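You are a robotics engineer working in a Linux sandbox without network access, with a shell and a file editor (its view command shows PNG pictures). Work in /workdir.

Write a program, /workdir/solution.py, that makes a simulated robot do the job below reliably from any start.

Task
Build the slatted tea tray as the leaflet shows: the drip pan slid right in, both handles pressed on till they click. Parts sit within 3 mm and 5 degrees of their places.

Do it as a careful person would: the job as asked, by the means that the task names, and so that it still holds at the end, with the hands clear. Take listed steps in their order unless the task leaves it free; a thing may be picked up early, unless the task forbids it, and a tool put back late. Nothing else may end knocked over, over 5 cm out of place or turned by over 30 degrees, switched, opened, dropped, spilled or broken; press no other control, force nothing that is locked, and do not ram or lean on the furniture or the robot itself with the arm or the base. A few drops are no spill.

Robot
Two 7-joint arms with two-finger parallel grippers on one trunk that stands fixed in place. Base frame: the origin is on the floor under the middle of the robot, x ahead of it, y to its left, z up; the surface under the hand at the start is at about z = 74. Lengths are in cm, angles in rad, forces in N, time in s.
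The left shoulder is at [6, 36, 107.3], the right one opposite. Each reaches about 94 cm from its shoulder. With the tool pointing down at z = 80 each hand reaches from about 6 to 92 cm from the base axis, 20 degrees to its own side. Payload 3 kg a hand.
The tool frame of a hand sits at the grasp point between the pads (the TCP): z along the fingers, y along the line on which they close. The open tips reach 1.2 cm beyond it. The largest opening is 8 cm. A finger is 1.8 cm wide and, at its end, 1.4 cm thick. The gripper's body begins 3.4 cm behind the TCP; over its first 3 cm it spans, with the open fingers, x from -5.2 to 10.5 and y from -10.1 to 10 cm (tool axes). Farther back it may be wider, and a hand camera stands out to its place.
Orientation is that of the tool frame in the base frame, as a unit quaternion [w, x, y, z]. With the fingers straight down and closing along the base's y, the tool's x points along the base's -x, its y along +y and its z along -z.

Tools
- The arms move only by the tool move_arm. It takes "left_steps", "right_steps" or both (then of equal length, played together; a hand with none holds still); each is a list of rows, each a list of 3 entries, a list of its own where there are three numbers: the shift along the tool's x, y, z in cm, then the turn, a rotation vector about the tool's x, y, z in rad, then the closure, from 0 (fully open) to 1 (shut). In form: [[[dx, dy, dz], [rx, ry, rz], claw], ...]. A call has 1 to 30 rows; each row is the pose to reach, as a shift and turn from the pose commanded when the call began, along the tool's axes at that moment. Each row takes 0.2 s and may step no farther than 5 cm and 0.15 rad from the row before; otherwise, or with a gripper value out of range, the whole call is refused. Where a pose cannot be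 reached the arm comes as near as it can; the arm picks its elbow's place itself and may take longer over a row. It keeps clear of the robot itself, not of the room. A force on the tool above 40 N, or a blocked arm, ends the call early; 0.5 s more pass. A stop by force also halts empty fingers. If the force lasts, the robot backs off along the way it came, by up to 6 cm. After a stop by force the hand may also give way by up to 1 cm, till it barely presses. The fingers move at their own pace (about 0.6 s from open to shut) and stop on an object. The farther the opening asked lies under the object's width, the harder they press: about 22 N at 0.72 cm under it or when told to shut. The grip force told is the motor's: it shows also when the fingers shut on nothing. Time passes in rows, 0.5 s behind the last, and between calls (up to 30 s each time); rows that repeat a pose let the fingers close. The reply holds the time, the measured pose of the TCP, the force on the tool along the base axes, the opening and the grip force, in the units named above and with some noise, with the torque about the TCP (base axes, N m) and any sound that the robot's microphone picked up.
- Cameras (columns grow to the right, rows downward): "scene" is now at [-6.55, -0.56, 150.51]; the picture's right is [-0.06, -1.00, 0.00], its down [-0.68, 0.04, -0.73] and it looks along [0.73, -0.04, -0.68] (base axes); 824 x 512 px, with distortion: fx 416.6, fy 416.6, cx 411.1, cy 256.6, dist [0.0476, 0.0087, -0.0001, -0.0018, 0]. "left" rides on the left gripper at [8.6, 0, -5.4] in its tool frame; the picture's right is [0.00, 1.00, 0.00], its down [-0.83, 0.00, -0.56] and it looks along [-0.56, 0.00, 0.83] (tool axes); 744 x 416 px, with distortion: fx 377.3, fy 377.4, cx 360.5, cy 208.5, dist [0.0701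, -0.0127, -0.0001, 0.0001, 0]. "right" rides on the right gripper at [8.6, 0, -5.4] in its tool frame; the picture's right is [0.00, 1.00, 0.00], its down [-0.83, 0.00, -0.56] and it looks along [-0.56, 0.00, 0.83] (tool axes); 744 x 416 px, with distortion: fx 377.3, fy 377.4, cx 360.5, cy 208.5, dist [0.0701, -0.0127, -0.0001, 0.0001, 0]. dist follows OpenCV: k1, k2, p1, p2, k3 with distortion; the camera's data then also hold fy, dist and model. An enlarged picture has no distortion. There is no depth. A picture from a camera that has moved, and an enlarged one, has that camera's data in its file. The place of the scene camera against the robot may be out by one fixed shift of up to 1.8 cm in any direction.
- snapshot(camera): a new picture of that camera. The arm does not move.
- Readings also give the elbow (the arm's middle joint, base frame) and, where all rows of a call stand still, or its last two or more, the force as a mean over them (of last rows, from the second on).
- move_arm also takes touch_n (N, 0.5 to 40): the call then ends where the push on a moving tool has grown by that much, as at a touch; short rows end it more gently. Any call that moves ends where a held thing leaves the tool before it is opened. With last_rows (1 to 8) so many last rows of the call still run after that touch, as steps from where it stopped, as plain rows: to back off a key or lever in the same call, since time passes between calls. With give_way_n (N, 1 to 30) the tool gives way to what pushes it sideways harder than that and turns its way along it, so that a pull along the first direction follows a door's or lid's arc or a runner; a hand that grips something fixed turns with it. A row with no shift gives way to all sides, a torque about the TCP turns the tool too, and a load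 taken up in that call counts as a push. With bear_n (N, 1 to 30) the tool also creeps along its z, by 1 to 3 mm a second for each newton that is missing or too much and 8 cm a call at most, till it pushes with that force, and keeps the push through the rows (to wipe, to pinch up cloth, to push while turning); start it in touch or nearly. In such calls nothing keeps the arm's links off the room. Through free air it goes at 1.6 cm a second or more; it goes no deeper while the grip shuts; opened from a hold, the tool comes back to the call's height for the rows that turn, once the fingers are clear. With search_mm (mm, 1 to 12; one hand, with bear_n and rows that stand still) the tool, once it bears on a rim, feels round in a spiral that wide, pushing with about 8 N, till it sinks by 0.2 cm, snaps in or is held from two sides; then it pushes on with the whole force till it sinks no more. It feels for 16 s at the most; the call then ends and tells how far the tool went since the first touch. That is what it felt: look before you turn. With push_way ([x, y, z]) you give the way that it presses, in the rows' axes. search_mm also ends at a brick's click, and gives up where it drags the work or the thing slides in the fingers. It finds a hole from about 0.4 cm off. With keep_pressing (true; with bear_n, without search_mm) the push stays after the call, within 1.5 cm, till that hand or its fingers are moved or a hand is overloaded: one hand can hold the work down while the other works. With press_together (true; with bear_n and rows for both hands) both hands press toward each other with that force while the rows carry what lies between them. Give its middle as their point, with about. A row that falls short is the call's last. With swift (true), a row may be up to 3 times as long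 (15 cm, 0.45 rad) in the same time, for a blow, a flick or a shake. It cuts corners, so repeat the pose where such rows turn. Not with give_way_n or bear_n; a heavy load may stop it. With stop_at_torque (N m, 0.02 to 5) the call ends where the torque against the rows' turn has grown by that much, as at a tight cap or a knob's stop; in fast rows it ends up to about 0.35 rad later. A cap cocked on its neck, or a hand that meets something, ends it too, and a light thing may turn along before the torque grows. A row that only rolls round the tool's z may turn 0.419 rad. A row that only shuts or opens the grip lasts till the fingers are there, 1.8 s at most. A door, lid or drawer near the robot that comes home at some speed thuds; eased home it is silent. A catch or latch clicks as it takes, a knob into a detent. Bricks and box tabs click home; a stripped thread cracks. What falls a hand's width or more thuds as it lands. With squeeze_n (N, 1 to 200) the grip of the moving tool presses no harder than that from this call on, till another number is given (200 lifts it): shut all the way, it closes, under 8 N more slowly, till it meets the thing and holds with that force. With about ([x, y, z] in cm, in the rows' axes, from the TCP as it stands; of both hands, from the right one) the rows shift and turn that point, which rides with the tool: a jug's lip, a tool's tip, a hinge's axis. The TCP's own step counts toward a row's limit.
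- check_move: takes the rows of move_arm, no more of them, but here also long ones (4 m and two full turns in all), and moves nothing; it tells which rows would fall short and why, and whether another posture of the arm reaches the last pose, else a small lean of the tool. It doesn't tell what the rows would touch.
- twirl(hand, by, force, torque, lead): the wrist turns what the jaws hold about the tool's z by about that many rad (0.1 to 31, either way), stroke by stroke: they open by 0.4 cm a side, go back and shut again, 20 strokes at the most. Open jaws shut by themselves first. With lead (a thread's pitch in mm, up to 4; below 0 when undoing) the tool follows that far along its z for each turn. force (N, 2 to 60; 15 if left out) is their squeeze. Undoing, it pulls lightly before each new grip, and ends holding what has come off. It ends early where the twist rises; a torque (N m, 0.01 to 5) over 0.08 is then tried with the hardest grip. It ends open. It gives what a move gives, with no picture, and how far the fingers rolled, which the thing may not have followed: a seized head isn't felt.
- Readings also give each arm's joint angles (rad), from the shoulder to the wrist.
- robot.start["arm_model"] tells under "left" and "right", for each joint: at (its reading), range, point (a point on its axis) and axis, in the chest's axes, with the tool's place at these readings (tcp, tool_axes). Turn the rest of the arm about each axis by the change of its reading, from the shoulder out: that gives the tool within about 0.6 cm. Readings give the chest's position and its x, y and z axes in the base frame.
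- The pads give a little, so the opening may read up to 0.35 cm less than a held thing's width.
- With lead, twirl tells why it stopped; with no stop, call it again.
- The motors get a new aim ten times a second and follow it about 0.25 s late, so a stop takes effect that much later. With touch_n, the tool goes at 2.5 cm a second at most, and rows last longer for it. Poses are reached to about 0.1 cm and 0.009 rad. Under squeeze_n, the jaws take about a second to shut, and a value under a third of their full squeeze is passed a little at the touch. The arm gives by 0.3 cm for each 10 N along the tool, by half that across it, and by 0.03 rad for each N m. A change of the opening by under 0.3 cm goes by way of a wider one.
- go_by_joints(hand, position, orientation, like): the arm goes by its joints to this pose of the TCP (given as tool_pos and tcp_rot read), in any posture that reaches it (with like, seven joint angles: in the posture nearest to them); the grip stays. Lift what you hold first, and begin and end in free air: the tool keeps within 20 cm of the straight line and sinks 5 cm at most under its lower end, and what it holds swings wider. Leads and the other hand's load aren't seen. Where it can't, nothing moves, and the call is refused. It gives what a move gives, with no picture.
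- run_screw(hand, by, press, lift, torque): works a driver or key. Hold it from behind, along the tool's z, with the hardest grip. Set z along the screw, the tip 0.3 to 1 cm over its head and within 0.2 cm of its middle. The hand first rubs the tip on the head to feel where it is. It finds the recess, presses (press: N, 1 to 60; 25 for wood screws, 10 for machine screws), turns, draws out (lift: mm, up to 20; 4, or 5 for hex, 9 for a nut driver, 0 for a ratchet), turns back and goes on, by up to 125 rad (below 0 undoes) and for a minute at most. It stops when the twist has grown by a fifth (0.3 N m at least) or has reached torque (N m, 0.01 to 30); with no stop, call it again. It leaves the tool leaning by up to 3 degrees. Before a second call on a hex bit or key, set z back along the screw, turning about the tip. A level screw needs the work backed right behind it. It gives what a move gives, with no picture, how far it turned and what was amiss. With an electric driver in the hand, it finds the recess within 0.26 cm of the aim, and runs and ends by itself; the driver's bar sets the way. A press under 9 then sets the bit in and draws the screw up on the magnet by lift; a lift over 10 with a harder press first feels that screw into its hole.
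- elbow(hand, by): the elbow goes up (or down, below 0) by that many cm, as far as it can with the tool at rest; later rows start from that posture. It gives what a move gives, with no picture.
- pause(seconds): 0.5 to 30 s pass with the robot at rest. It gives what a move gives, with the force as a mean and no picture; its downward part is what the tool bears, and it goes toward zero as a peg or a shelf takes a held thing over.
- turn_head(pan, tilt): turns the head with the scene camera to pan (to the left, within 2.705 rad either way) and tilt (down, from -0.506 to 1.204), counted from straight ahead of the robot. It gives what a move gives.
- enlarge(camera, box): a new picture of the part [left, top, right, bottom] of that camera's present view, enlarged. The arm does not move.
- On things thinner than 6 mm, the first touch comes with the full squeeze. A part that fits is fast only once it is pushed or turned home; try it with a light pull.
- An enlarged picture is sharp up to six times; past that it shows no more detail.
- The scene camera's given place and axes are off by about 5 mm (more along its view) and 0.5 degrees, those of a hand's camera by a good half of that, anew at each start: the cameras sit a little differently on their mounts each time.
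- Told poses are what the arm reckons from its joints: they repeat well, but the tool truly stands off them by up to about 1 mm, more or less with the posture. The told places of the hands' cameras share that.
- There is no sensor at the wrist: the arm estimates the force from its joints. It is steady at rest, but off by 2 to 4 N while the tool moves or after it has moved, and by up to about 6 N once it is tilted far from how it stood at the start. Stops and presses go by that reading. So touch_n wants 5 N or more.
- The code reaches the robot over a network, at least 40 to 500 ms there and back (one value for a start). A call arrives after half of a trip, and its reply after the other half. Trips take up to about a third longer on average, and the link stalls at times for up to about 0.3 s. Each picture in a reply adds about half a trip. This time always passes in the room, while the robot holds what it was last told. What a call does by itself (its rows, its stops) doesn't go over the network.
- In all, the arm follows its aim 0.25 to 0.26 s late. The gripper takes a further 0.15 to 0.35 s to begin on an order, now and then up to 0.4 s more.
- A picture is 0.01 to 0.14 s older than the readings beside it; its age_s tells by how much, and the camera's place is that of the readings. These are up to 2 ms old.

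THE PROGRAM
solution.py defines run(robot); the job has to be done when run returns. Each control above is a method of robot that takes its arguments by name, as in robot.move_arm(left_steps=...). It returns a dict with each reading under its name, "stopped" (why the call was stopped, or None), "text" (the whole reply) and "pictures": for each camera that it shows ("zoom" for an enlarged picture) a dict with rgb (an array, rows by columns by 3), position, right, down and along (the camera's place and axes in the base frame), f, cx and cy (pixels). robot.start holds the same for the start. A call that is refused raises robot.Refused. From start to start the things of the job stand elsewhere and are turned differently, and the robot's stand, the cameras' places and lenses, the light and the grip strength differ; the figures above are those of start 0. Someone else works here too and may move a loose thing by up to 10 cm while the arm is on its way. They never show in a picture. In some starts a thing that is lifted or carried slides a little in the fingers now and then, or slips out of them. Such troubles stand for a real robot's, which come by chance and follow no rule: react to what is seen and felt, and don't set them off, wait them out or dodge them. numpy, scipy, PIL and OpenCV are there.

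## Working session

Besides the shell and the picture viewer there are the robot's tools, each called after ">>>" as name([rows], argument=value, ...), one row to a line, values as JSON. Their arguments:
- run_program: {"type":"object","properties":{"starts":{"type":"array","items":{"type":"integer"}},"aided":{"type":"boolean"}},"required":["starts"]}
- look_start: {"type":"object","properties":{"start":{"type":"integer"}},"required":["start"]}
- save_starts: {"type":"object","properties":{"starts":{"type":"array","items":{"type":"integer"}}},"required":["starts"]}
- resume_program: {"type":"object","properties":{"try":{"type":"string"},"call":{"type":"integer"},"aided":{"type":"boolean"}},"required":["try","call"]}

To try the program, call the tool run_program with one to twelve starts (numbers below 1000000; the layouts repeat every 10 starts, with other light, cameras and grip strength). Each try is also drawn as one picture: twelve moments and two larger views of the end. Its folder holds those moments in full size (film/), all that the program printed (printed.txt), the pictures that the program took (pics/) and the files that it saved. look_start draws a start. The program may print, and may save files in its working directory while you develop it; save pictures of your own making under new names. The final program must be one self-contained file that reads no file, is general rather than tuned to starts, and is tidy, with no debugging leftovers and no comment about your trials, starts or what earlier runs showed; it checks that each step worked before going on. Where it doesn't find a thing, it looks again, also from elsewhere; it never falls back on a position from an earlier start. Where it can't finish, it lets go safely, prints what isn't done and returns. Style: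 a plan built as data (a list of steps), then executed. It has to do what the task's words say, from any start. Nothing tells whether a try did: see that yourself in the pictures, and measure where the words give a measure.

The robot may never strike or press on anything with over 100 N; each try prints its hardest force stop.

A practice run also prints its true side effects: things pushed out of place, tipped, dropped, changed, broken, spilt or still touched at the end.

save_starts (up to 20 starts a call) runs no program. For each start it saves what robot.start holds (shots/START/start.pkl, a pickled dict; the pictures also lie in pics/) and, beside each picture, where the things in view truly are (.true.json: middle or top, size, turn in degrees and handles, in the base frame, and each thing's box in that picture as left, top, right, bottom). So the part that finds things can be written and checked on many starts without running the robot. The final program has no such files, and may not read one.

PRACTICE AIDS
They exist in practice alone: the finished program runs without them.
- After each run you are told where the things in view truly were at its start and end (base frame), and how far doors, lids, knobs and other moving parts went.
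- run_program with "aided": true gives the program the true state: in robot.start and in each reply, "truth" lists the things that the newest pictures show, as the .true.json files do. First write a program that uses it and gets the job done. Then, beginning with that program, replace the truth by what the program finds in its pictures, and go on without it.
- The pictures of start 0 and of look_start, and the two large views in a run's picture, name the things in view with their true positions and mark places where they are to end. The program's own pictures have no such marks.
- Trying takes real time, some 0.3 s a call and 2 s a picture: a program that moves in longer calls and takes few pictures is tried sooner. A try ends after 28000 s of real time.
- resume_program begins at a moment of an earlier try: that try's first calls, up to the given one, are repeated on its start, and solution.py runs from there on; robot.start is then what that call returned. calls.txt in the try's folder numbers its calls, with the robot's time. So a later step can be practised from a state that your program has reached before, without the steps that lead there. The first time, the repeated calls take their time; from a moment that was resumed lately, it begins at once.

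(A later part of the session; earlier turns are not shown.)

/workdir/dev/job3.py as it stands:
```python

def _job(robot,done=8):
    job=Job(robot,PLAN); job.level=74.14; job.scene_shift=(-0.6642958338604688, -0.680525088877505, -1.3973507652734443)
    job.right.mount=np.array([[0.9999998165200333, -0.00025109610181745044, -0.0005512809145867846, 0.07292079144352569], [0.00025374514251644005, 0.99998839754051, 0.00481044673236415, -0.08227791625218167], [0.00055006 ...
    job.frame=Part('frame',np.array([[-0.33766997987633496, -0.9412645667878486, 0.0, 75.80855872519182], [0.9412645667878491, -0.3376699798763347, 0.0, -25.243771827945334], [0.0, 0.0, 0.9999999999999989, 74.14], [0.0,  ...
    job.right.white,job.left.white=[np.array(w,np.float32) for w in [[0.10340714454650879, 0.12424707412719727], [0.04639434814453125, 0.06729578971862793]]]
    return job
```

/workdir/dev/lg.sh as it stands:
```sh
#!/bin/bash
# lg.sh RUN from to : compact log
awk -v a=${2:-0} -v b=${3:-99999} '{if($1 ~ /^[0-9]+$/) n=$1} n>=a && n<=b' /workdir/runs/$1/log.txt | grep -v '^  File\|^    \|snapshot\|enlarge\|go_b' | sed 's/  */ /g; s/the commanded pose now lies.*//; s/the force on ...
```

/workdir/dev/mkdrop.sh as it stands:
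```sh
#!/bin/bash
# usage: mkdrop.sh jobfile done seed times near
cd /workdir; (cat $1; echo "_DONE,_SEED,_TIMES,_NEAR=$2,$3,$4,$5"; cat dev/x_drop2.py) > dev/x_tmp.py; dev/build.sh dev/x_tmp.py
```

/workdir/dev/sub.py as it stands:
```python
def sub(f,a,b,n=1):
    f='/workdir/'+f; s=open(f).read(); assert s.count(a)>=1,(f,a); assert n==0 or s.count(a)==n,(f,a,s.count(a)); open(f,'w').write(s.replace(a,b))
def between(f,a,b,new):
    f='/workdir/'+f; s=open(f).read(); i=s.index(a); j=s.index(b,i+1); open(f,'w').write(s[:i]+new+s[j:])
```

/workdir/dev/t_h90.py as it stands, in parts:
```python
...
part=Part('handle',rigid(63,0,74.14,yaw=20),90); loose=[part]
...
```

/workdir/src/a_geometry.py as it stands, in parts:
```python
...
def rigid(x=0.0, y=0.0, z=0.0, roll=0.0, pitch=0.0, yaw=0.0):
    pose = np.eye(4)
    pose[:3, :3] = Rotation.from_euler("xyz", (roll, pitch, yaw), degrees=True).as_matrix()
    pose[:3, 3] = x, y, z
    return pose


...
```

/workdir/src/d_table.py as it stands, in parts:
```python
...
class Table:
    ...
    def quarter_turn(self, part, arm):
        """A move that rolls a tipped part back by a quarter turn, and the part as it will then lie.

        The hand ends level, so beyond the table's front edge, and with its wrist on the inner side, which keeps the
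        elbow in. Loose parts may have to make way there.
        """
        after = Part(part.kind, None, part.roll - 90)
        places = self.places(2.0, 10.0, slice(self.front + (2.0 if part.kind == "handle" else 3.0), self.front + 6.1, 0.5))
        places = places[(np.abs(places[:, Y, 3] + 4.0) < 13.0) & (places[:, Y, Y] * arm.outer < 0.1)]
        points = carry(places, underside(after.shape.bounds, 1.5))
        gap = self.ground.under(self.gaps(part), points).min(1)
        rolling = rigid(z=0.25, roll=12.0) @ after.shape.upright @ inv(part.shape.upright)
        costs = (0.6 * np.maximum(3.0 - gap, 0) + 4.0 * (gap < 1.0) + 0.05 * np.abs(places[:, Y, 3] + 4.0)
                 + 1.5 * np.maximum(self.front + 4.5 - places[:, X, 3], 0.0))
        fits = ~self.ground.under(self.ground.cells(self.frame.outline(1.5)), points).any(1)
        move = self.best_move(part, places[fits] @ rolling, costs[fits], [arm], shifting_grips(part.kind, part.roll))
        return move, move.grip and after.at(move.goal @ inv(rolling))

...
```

```bash
cd /workdir; python3 - <<'E'
import sys; sys.path.insert(0,'dev')
from sub import *
sub('src/d_table.py','''        places = self.places(2.0, 10.0, slice(self.front + (2.0 if part.kind == "handle" else 3.0), self.front + 6.1, 0.5))
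''','''        margin, lift = (2.0, 0.45) if part.kind == "handle" else (3.0, 0.25)
        places = self.places(2.0, 10.0, slice(self.front + margin, self.front + 6.1, 0.5))
''',1)
sub('src/d_table.py','rolling = rigid(z=0.25, roll=12.0)','rolling = rigid(z=lift, roll=12.0)',1)
E
dev/mkdrop.sh dev/job3.py 10 1 0 0.6; python3 dev/t_h90.py | head -3
```

```text
1953 solution.py
8 54.5
3.0 (array([ 58.  ,  -4.  ,  75.91, -78.  ,   0.  ,  90.  ]), array([57.  , -4.  , 74.14,  0.  ,  0.  , 90.  ]), array([ 56.55,  -4.  ,  77.04, -78.  ,   0.  ,  90.  ]))
0.25 12 2.0 90 [ 56.05  -4.    76.84 -78.     0.    90.  ] True 0.05
```

>>> resume_program(try="031_start3", call=992)

```text
start 3: the program ran to its end; ended at 2511 s after 280 calls; force stops 0; side effects: none; picture: runs/036_start3/film.png
truly, at the start (base frame, cm): tea tray frame middle [81.0, -14.0, 77.1], turned -81.0 degrees; drip pan middle [82.8, -40.6, 75.3], turned -93.0 degrees; notched bearer middle [60.6, -24.2, 74.9], turned 116.0 degrees; notched bearer middle [68.9, -24.0, 74.9], turned 91.0 degrees; dark slat middle [84.3, 1.1, 74.8], turned -95.0 degrees; pale slat middle [60.2, 1.6, 74.8], turned -47.0 degrees; dark slat middle [82.4, 9.2, 74.8], turned 67.0 degrees; pale slat middle [64.4, 9.9, 74.8], turned -96.0 degrees; dark slat middle [80.3, 20.5, 74.8], turned -153.0 degrees; pale slat middle [63.4, 17.7, 74.8], turned -127.0 degrees; tray handle middle [64.8, -6.4, 75.5], turned -93.0 degrees; tray handle middle [60.5, -12.4, 75.5], turned -83.0 degrees; needle case middle [58.0, 40.5, 72.9], turned -85.0 degrees; wax tin middle [66.0, 41.5, 73.0], turned -90.0 degrees
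truly, at the end (base frame, cm): tea tray frame middle [76.2, -25.2, 77.1], turned 110.0 degrees; drip pan middle [78.4, -24.4, 75.8], turned 110.0 degrees; notched bearer middle [80.2, -23.7, 77.5], turned 110.0 degrees; notched bearer middle [72.3, -26.6, 77.5], turned 110.0 degrees; dark slat middle [74.8, -21.2, 78.5], turned -70.0 degrees; pale slat middle [77.8, -29.1, 78.5], turned -70.0 degrees; dark slat middle [76.8, -26.4, 78.5], turned 110.0 degrees; pale slat middle [75.8, -23.8, 78.5], turned -70.0 degrees; dark slat middle [78.7, -31.7, 78.5], turned -70.0 degrees; pale slat middle [73.8, -18.7, 78.5], turned -70.0 degrees; tray handle middle [72.8, -15.9, 80.8], turned 110.0 degrees; tray handle middle [79.7, -34.4, 80.8], turned -70.0 degrees
9 pushing the handle with the right hand
17 rolling the handle back
68 right handle: it has not clicked home
94 right handle: it has not clicked home
120 right handle: it has not clicked home
146 right handle: it has not clicked home
172 right handle: it has not clicked home
198 right handle: it has not clicked home
224 right handle: it has not clicked home
250 right handle: it has not clicked home
276 right handle: it has not clicked home
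280 Not done: right handle
```

```bash
cd /workdir; grep -n -i -E "snap|pop|heard|click" runs/036_start3/log.txt | grep -v snapshot | cut -c1-260 | head; dev/lg.sh 036_start3 9 68 200 | cut -c1-200
```

```text
36:30 r move 26  [ 63.83 -23.19  96.01  -6.92  -0.35   7.6 ] w 2.11 F [-1.1, -1.3, 0.6] t 1994.2  heard: thud
58:46 r move 1 {'bear_n': 20.0, 'search_mm': 4.0} [ 72.34 -15.97  82.27  -0.04  -0.23  19.92] w 1.33 F [-3.1, -0.9, 1.2] t 2021.3 stopped in row 1 (right hand): it sank and bears again, or is held from two sides; the commanded pose is now the measured one the 
84:## 68 right handle: it has not clicked home
115:## 94 right handle: it has not clicked home
146:## 120 right handle: it has not clicked home
177:## 146 right handle: it has not clicked home
208:## 172 right handle: it has not clicked home
239:## 198 right handle: it has not clicked home
270:## 224 right handle: it has not clicked home
301:## 250 right handle: it has not clicked home
 survey real 16 cpu 2 frame [ 75.79 -25.13 109.85] handle90[70,-9,22]
## 9 pushing the handle with the right hand
11 r move 14 [ 71.04 -11.9 80.14 -0.09 -15.36 -68.62] w 0.0 F [-1.8, -0.9, 1.5] t 1944.5 
12 r move 14 {'touch_n': 6.0} [ 71.02 -11.9 76.11 0.1 -14.82 -68.64] w 0.0 F [-1.6, 0.7, 1.0] t 1947.9 
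13 r move 13 {'touch_n': 15.0} [ 68.22 -4.96 75.98 0.1 -14.82 -68.64] w 0.0 F [-1.1, 1.5, 0.6] t 1951.5 
14 r move 3 [ 68.24 -4.92 78.5 0.13 -14.66 -68.65] w 0.0 F [-3.0, -0.4, 0.6] t 1952.7 
15 r move 15 [ 65.04 -25. 95.98 0.23 -0. 0.34] w 0.0 F [-1.7, 1.7, 0.6] t 1956.4 
 survey real 46 cpu 4 frame [ 75.79 -25.14 109.86] handle90[68,-3,21]
## 17 rolling the handle back
19 r move 7 [67.84 -3.46 83.23 -0.02 -0.11 21.09] w 2.11 F [-1.5, -0.3, 1.7] t 1964.3 
 fit 20 ('handle', 90) [67.41 -2.82 74.14 0. 0. 21.21] [0.73 0.8 0.69] 262
 sides {90: 1.53, 'handle': 1.11, 180: 0.97}
21 r move 2 [67.68 -3.61 78.42 -0.02 -0.11 20.98] w 2.11 F [-1.3, 1.2, 2.1] t 1966.0 
22 r move 5 {'touch_n': 10.0} [67.65 -3.63 75.82 -0.02 -0.11 20.98] w 2.11 F [-0.9, 0.0, 1.3] t 1967.7 
23 r move 1 [67.64 -3.63 75.82 -0.02 -0.11 21.45] w 1.33 F [-0.2, 0.4, 1.5] t 1968.9 
24 r move 14 [57.83 -3.99 86.8 0.08 -0.08 89.92] w 1.33 F [0.0, 1.1, -1.0] t 1972.4 
25 r move 16 [ 56.57 -3.99 88.07 -77.77 0.28 90.09] w 1.33 F [2.2, 2.2, 1.5] t 1976.2 
26 r move 26 {'touch_n': 10.0} [ 56.63 -3.99 80.32 -77.89 -0.19 90.15] w 1.33 F [1.6, 2.5, 1.8] t 1982.0 
27 r move 11 {'touch_n': 10.0} [ 56.57 -4.01 77. -77.89 -0.19 90.15] w 1.33 F [1.0, 2.3, 2.1] t 1984.9 
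28 r move 1 [ 56.57 -3.98 77.01 -77.89 -0.19 90.15] w 2.11 F [1.0, 2.6, 2.4] t 1986.1 
29 r move 7 [ 52.68 -4.02 77.04 -77.89 -0.19 90.15] w 2.11 F [2.3, 1.7, 2.1] t 1988.1 
30 r move 26 [ 63.83 -23.19 96.01 -6.92 -0.35 7.6 ] w 2.11 F [-1.1, -1.3, 0.6] t 1994.2 heard: thud
31 r move 2 [ 64.98 -24.96 96.06 0. 0.23 0. ] w 2.11 F [-1.8, 0.3, 1.9] t 1995.2 
32 r move 1 [ 64.98 -24.97 96.06 -0.11 0.11 -0. ] w 2.11 F [-1.5, 0.6, 1.5] t 1996.0 
 survey real 116 cpu 5 frame [ 75.79 -25.13 109.85] handle[64,-12,120]
36 r move 10 [ 63.8 -12.11 84.57 -0.14 -0.21 -60.41] w 2.61 F [-0.3, 0.0, 0.3] t 2004.8 
 fit 37 handle [ 63.84 -12.06 74.14 0. 0. 119.59] [0.91 0.92 0.8 ] 205
 sides {'handle': 1.83, 90: 0.74, 180: 1.21}
38 r move 2 [ 63.9 -12.08 79.57 -0.06 0.1 -60.26] w 2.61 F [-0.8, -0.4, 0.0] t 2006.7 
39 r move 5 {'touch_n': 10.0} [ 63.84 -12.06 77.09 -0.12 0.2 -60.26] w 2.61 F [-2.0, 0.3, -0.9] t 2008.3 
40 r move 1 [ 63.84 -12.05 77.09 -0.02 0.26 -60.26] w 1.33 F [-1.8, 0.3, -0.4] t 2009.5 
41 r move 19 [ 72.2 -15.93 87.78 -0.23 0.04 19.45] w 1.33 F [-1.2, -0.1, -0.3] t 2014.0 
43 r move 1 [ 71.43 -16.2 86.83 -0.23 0.04 19.92] w 1.33 F [-2.3, 0.7, 0.1] t 2015.2 
## 44 moving: held [ 0.08 0.06 0.02 0. 0.99 -0.05] 0.8342476263479889 0.049805445525749725
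 fit 44 frame [ 75.79 -25.16 74.14 0. 0. 109.98] [0.94 0.91 0.81] 223
## 44 moving: now [-0.1 -0.07 2.95 -0. 0. 0.02]
45 r move 6 [ 72.37 -16.02 83.63 0.32 -0.17 19.92] w 1.33 F [-1.6, 0.4, 0.4] t 2018.2 
46 r move 1 {'bear_n': 20.0, 'search_mm': 4.0} [ 72.34 -15.97 82.27 -0.04 -0.23 19.92] w 1.33 F [-3.1, -0.9, 1.2] t 2021.3 stopped in row 1 (right hand): it sank and bears again, or is held from two s
47 r move 1 [ 72.34 -15.97 82.27 -0.04 -0.23 19.92] w 2.61 F [-2.4, -1.3, 0.2] t 2022.9 
48 r move 2 [ 72.35 -15.98 86.23 -0.04 -0.23 19.92] w 2.61 F [-0.8, -0.3, 0.9] t 2023.9 
49 r move 4 [ 71.14 -23.38 93.14 0.3 -0.38 14.01] w 8.0 F [-1.7, 1.9, 0.3] t 2025.3 
 fit 50 frame [ 75.79 -25.11 74.14 0. 0. 109.95] [0.96 0.79 0.79] 544
 fit 50 handle [ 72.56 -15.81 79.21 0. -0.37 -159.9 ] [0.91 0.98 0.94] 232
## 50 moving: right handle [-0.14 0.01 -0.13 0. -0.37 0.15] 0.91
51 r move 4 [ 72.46 -15.85 85.12 -0.11 0.02 20.04] w 0.0 F [-2.3, 1.6, 1.6] t 2027.4 
52 r move 19 {'touch_n': 22.0} [ 72.45 -15.88 83.54 -0.09 0.13 20.04] w 0.0 F [-2.6, 0.1, 2.3] t 2031.9 stopped in row 19 (right hand): TOUCH; 
53 r move 1 [ 72.38 -15.86 86.49 -0.11 0.02 20.04] w 0.0 F [-1.1, -0.1, -0.2] t 2032.9 
54 r move 3 [ 73.86 -15.34 85.09 -0.23 0.04 20.04] w 0.0 F [-3.5, 0.4, 1.2] t 2034.1 
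55 r move 19 {'touch_n': 22.0} [ 73.83 -15.36 83.55 0.09 -0.13 19.81] w 0.0 F [-1.6, -0.4, 3.4] t 2038.6 stopped in row 19 (right hand): TOUCH; 
56 r move 1 [ 73.85 -15.31 86.5 0.21 -0.15 19.81] w 0.0 F [-2.5, -1.0, 1.4] t 2039.6 
57 r move 3 [ 70.98 -16.4 85.07 0.21 -0.15 19.7 ] w 0.0 F [-2.2, 0.3, 0.8] t 2041.0 
58 r move 19 {'touch_n': 22.0} [ 71. -16.42 83.54 0.23 -0.04 19.81] w 0.0 F [-2.5, 0.2, 1.8] t 2045.5 stopped in row 19 (right hand): TOUCH; 
59 r move 1 [ 71.01 -16.3 86.47 -0.34 0.06 20.28] w 0.0 F [-0.9, 0.7, 0.4] t 2046.5 
60 r move 7 [ 79.25 -34.37 85.14 -0.21 0.15 20.17] w 0.0 F [0.7, -0.6, 0.9] t 2048.6 
61 r move 19 {'touch_n': 22.0} [ 79.22 -34.31 83.54 -0.36 -0.05 20.28] w 0.0 F [-8.4, 1.2, 20.0] t 2053.1 
62 r move 1 [ 79.16 -34.36 86.18 0.09 -0.13 19.81] w 0.0 F [-1.5, 0.3, -0.4] t 2054.1 
63 r move 3 [ 80.53 -33.83 84.93 0.11 -0.02 19.81] w 0.0 F [-1.7, 0.3, 0.5] t 2055.3 
64 r move 19 {'touch_n': 22.0} [ 80.6 -33.8 83.54 0.11 -0.02 19.81] w 0.0 F [-0.7, -0.6, 3.4] t 2059.8 stopped in row 19 (right hand): TOUCH; 
65 r move 1 [ 80.51 -33.85 86.45 -0.34 0.06 20.28] w 0.0 F [-0.8, -0.1, 0.9] t 2060.8 
66 r move 3 [ 77.7 -34.95 85.09 -0.34 0.06 20.28] w 0.0 F [-0.7, -0.1, 0.2] t 2062.2 
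67 r move 19 {'touch_n': 22.0} [ 77.76 -34.99 83.54 -0.11 0.02 20.04] w 0.0 F [-1.0, -0.9, 2.5] t 2066.9 stopped in row 19 (right hand): TOUCH; 
68 r move 1 [ 77.66 -34.82 86.44 -0.11 0.02 20.04] w 0.0 F [-1.5, -0.1, -0.7] t 2067.7 
## 68 right handle: it has not clicked home
```

View /workdir/runs/036_start3/film.png

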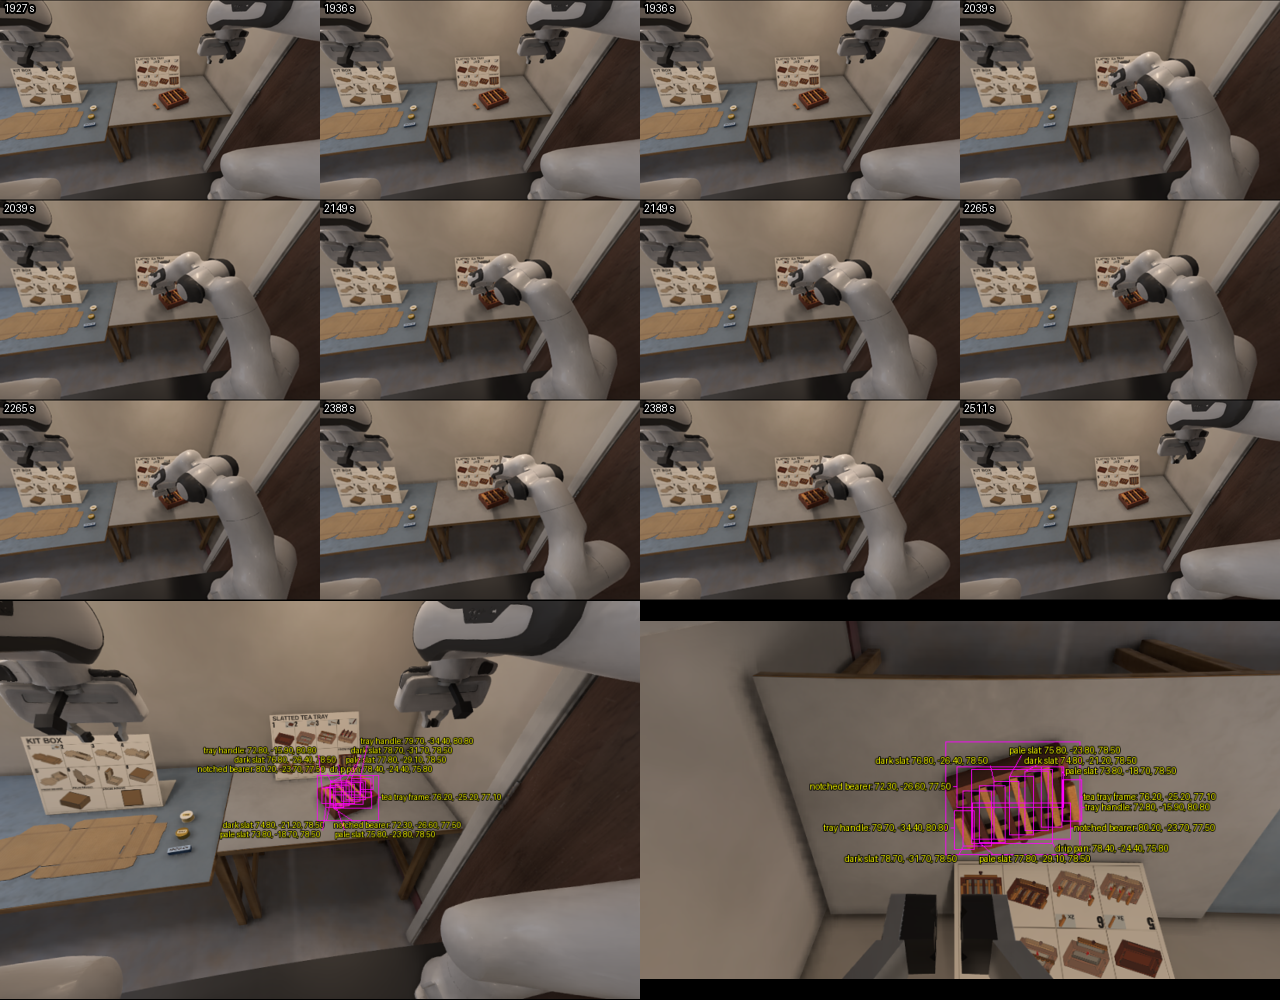

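```bash
cd /workdir; cat src/a_geometry.py; sed -n 58p runs/036_start3/log.txt
```

```text
"""Build the slatted tea tray: drip pan, bearers, dark slats, pale slats, handles.

Lengths are in cm and angles in degrees. A pose is a 4 x 4 matrix; a part's own axes have their
origin under its middle, x along its length and z up.
"""
import collections
import contextlib
import copy
import functools
import itertools
from dataclasses import dataclass

import cv2
import numpy as np
from scipy import ndimage, optimize, spatial
from scipy.spatial.transform import Rotation

inv = np.linalg.inv
X, Y, Z, ROLL, PITCH, YAW = range(6)


# ---------------------------------------------------------------- poses

def rigid(x=0.0, y=0.0, z=0.0, roll=0.0, pitch=0.0, yaw=0.0):
    pose = np.eye(4)
    pose[:3, :3] = Rotation.from_euler("xyz", (roll, pitch, yaw), degrees=True).as_matrix()
    pose[:3, 3] = x, y, z
    return pose


def stack_of(values):
    """Many poses at once, from rows of six numbers."""
    poses = np.tile(np.eye(4), (len(values), 1, 1))
    poses[:, :3, :3] = Rotation.from_euler("xyz", values[:, ROLL:], degrees=True).as_matrix()
    poses[:, :3, 3] = values[:, :ROLL]
    return poses


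def numbers(pose):
    """The six numbers from which rigid() makes this pose."""
    return np.r_[pose[:3, 3], Rotation.from_matrix(pose[:3, :3]).as_euler("xyz", degrees=True)]


def carry(pose, points):
    """The points as a pose, or as each of a stack of poses, places them."""
    return np.asarray(points, float) @ np.swapaxes(pose[..., :3, :3], -1, -2) + pose[..., None, :3, 3]


def raised(pose, height):
    return rigid(z=height) @ pose


def at_height(pose, height):
    return raised(pose, height - pose[Z, 3])


def heading(pose):
    return np.degrees(np.arctan2(pose[..., 1, 0], pose[..., 0, 0]))


def wrap(angle):
    return (angle + 180.0) % 360.0 - 180.0


def apart(a, b):
    """Level distance between two poses."""
    return np.linalg.norm(a[..., :2, 3] - b[..., :2, 3], axis=-1)


def turn_between(a, b):
    return np.abs(wrap(heading(a) - heading(b)))


def tilted(point, **angles):
    """A turn about the given point."""
    return rigid(*point) @ rigid(**angles) @ inv(rigid(*point))


def box(x0, x1, y0, y1, z0, z1):
    return np.sort([[x0, y0, z0], [x1, y1, z1]], axis=0)


def around(blocks):
    return np.array([blocks[:, 0].min(0), blocks[:, 1].max(0)])


def corners(block):
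    return np.array(list(itertools.product(*block.T)))


def underside(block, spacing):
    """Points that cover the bottom of a box."""
    x, y = (np.linspace(a, b, int((b - a) / spacing) + 2) for a, b in block.T[:2])
    return np.array([(a, b, block[0, Z]) for a in x for b in y])


def hull(points):
    return cv2.convexHull(np.ascontiguousarray(points[:, :2], np.float32))[:, 0]


def passages(boxes, points, ways):
    """At what share of its way the line from each point enters and leaves each box."""
    ways = np.where(np.abs(ways) < 1e-9, 1e-9, ways)[:, None]
    a, b = (boxes[:, 0] - points[:, None]) / ways, (boxes[:, 1] - points[:, None]) / ways
    return np.minimum(a, b).max(2), np.maximum(a, b).min(2)


def crosses(boxes, points, eye, start=0.0):
    """Which of the sight lines from points to eye meet one of the boxes, beyond the share start."""
    enter, leave = passages(boxes, points, eye - points)
    return ((enter < leave) & (leave > start) & (enter < 1.0)).any(1)


# ---------------------------------------------------------------- the parts of the kit

class Shape:
    """A part as a union of boxes, with points along its edges for fitting it to pictures.

    wood: boxes in the part's colour; turned: round posts in that colour, of which only the foot is fitted;
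    tin: boxes of which only the top rim is fitted; extra: pieces that only take up room.
    """

    def __init__(self, colour, wood, turned=(), tin=(), extra=(), bevel=0.04, spacing=0.25):
        self.colour, self.period = colour, 360.0 if tin else 180.0
        self.coloured = np.array([*wood, *turned], float)
        self.boxes = np.array([*wood, *turned, *tin, *extra], float)
        self.bounds, self.body = around(self.boxes), around(self.boxes[:len(self.boxes) - len(extra)])
        self.opaque = np.array([*wood, *turned, *(block * (1.0, 1.0, 0.05) for block in tin)], float)
        self.upright = np.eye(4)
        edges = [self._edges(block, bevel, spacing) for block in wood]
        edges += [self._foot(block, spacing) for block in turned] + [self._rim(block, spacing) for block in tin]
        self.points, self.along, self.outward = (np.concatenate(e) for e in zip(*edges))

    @functools.cache
    def rolled(self, roll):
        """The shape as it lies after a roll about its length; its upright tells where the part's own axes went."""
        low, high = np.sort(carry(rigid(roll=roll), self.bounds), axis=0)
        other, pose = copy.copy(self), rigid(0.0, -(low[Y] + high[Y]) / 2, -low[Z], roll)
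        for name in ("boxes", "coloured", "opaque", "bounds", "body"):
            setattr(other, name, np.sort(carry(pose, getattr(self, name)), axis=-2))
        other.along, other.outward = self.along @ pose[:3, :3].T, self.outward @ pose[:3, :3].T
        other.points, other.upright = carry(pose, self.points), pose
        other.period = 360.0 if roll == 90 and len(self.boxes) > 1 else 180.0
        return other

    def _edges(self, block, bevel, spacing):
        points, along, outward = [], [], []
        for axis in range(3):
            a, b = np.eye(3)[(axis + 1) % 3], np.eye(3)[(axis + 2) % 3]
            count = max(1, int((block[1, axis] - block[0, axis]) / spacing))
            share = np.outer((np.arange(count) + 0.5) / count, np.eye(3)[axis])
            sides = np.array([a + b, a - b, b - a, -a - b])
            for corner in (0 * a, a, b, a + b):
                line = block[0] + (share + corner) * (block[1] - block[0])
                probes = (line[:, None] + 0.02 * sides)[:, :, None]
                solid = ((probes > self.boxes[:, 0]) & (probes < self.boxes[:, 1])).all(3).any(2)
                edge = solid.sum(1) % 2 == 1
                out = -(solid[edge] @ sides) / np.sqrt(2)
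                points.append(line[edge] - 0.41 * bevel * out * (solid[edge].sum(1) == 1)[:, None])
                along.append(np.tile(np.eye(3)[axis], (edge.sum(), 1)))
                outward.append(out)
        return np.concatenate(points), np.concatenate(along), np.concatenate(outward)

    @staticmethod
    def _foot(block, spacing):
        radius = np.ptp(block[:, X]) / 2
        angles = np.arange(0.0, 2 * np.pi, spacing / radius / 2)
        out, along = (np.c_[np.cos(a), np.sin(a), 0 * a] for a in (angles, angles + np.pi / 2))
        return (*block.mean(0)[:2], block[0, Z]) + radius * out, along, (out - (0, 0, 1)) / np.sqrt(2)

    @staticmethod
    def _rim(block, spacing):
        (x0, y0, _), (x1, y1, top) = block
        ends = [((x, y0 + 1), (x, y1 - 1)) for x in (x0, x1)] + [((x0 + 1, y1), (x1 - 1, y1))]
        lines = [np.linspace(a, b, int(np.hypot(*np.subtract(b, a)) / spacing / 2)) for a, b in ends]
        flat = np.concatenate(lines)
        along = np.concatenate([np.tile(np.eye(3)[k], (len(line), 1)) for k, line in zip((1, 1, 0), lines)])
        return np.c_[flat, np.full(len(flat), top)], along, np.tile([0.0, 0.0, 1.0], (len(flat), 1))


WALL_TOP, DOWEL_TOP, FLOOR_TOP, POCKET_FLOOR = 5.2, 6.2, 0.5, 2.6
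BEARER_Y, DOWEL_X, DOWEL_Y = 4.2, 9.85, 2.5
BEARER_HEIGHT, NOTCH_FLOOR, SLAT_HEIGHT, HANDLE_HEIGHT = 1.75, 1.0, 1.6, 3.0
NOTCH_X = [2.8 * (k - 2.5) for k in range(6)]


def frame_shape():
    wood = [box(-10.65, 10.65, -8, 8, 0, FLOOR_TOP), box(-9.05, 9.05, 6.8, 8, FLOOR_TOP, WALL_TOP),
            box(-9.05, 9.05, -8, -6.8, 2.55, WALL_TOP)]
    for s in (-1, 1):
        wood += [box(9.75 * s, 10.65 * s, -8, 8, FLOOR_TOP, WALL_TOP),
                 box(9.05 * s, 9.75 * s, -8, 8, FLOOR_TOP, 2.55),
                 box(8.0 * s, 9.05 * s, -8, 6.8, FLOOR_TOP, 2.55)]
        wood += [box(9.05 * s, 9.75 * s, y0, y1, 2.55, WALL_TOP)
                 for y0, y1 in ((-8, -4.91), (-3.49, 3.49), (4.91, 8))]
    dowels = [box(x - 0.33, x + 0.33, y - 0.33, y + 0.33, WALL_TOP, DOWEL_TOP)
              for x in (-DOWEL_X, DOWEL_X) for y in (-DOWEL_Y, DOWEL_Y)]
    return Shape("frame", wood, extra=dowels, spacing=0.35)


def bearer_shape():
    ends = [-9.69] + [x + s * 0.71 for x in NOTCH_X for s in (-1, 1)] + [9.69]
    teeth = [box(a, b, -0.65, 0.65, NOTCH_FLOOR, BEARER_HEIGHT) for a, b in zip(ends[::2], ends[1::2])]
    return Shape("pale", [box(-9.69, 9.69, -0.65, 0.65, 0, NOTCH_FLOOR)] + teeth, spacing=0.2)


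SLAT = [box(-6.7, 6.7, -0.65, 0.65, 0, SLAT_HEIGHT)]
SHAPES = {
    "frame": frame_shape(),
    "pan": Shape("pale", [box(-8.6, 8.6, -0.6, 0.6, 0, 2.6)], tin=[box(-7.86, 7.86, 0.6, 15.2, 0, 1.8)],
                 extra=[box(-0.85, 0.85, -2.6, -0.6, 0.45, 2.15)]),
    "bearer": bearer_shape(),
    "dark slat": Shape("dark", SLAT, spacing=0.15),
    "pale slat": Shape("pale", SLAT, spacing=0.15),
    "handle": Shape("pale", [box(-3.8, 3.8, -0.7, 0.7, 1.6, HANDLE_HEIGHT)],
                    turned=[box(x - 0.7, x + 0.7, -0.7, 0.7, 0, 1.6) for x in (-DOWEL_Y, DOWEL_Y)],
                    bevel=0.2, spacing=0.12),
}
ROLLS = {"frame": (), "pan": (), "bearer": (90, 180), "dark slat": (90,), "pale slat": (90,), "handle": (90, 180)}


@dataclass(eq=False)
class Part:
    kind: str
    pose: np.ndarray
    roll: int = 0       # 90 if it lies on its side, 180 if on its back

    @property
    def shape(self):
        return SHAPES[self.kind].rolled(self.roll) if self.roll else SHAPES[self.kind]

    def at(self, pose):
        return Part(self.kind, pose, self.roll)

    def solid(self):
        return self.pose, self.shape.boxes

    def overlaps(self, other, margin=0.0):
        return cv2.intersectConvexConvex(self.outline(margin), other.outline())[0] > 0

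    def resembles(self, other, within):
        return self.kind == other.kind and apart(self.pose, other.pose) < within

    def outline(self, margin=0.0):
        """The corners of its footprint on the table."""
        return hull(carry(self.pose, corners(self.shape.bounds + margin * np.array([[-1.0], [1.0]]))))
46 r move 1 {'bear_n': 20.0, 'search_mm': 4.0} [ 72.34 -15.97  82.27  -0.04  -0.23  19.92] w 1.33 F [-3.1, -0.9, 1.2] t 2021.3 stopped in row 1 (right hand): it sank and bears again, or is held from two sides; the commanded pose is now the measured one the right tool went since the first touch: [-0.04, -0.01, -0.8] heard: snap
```

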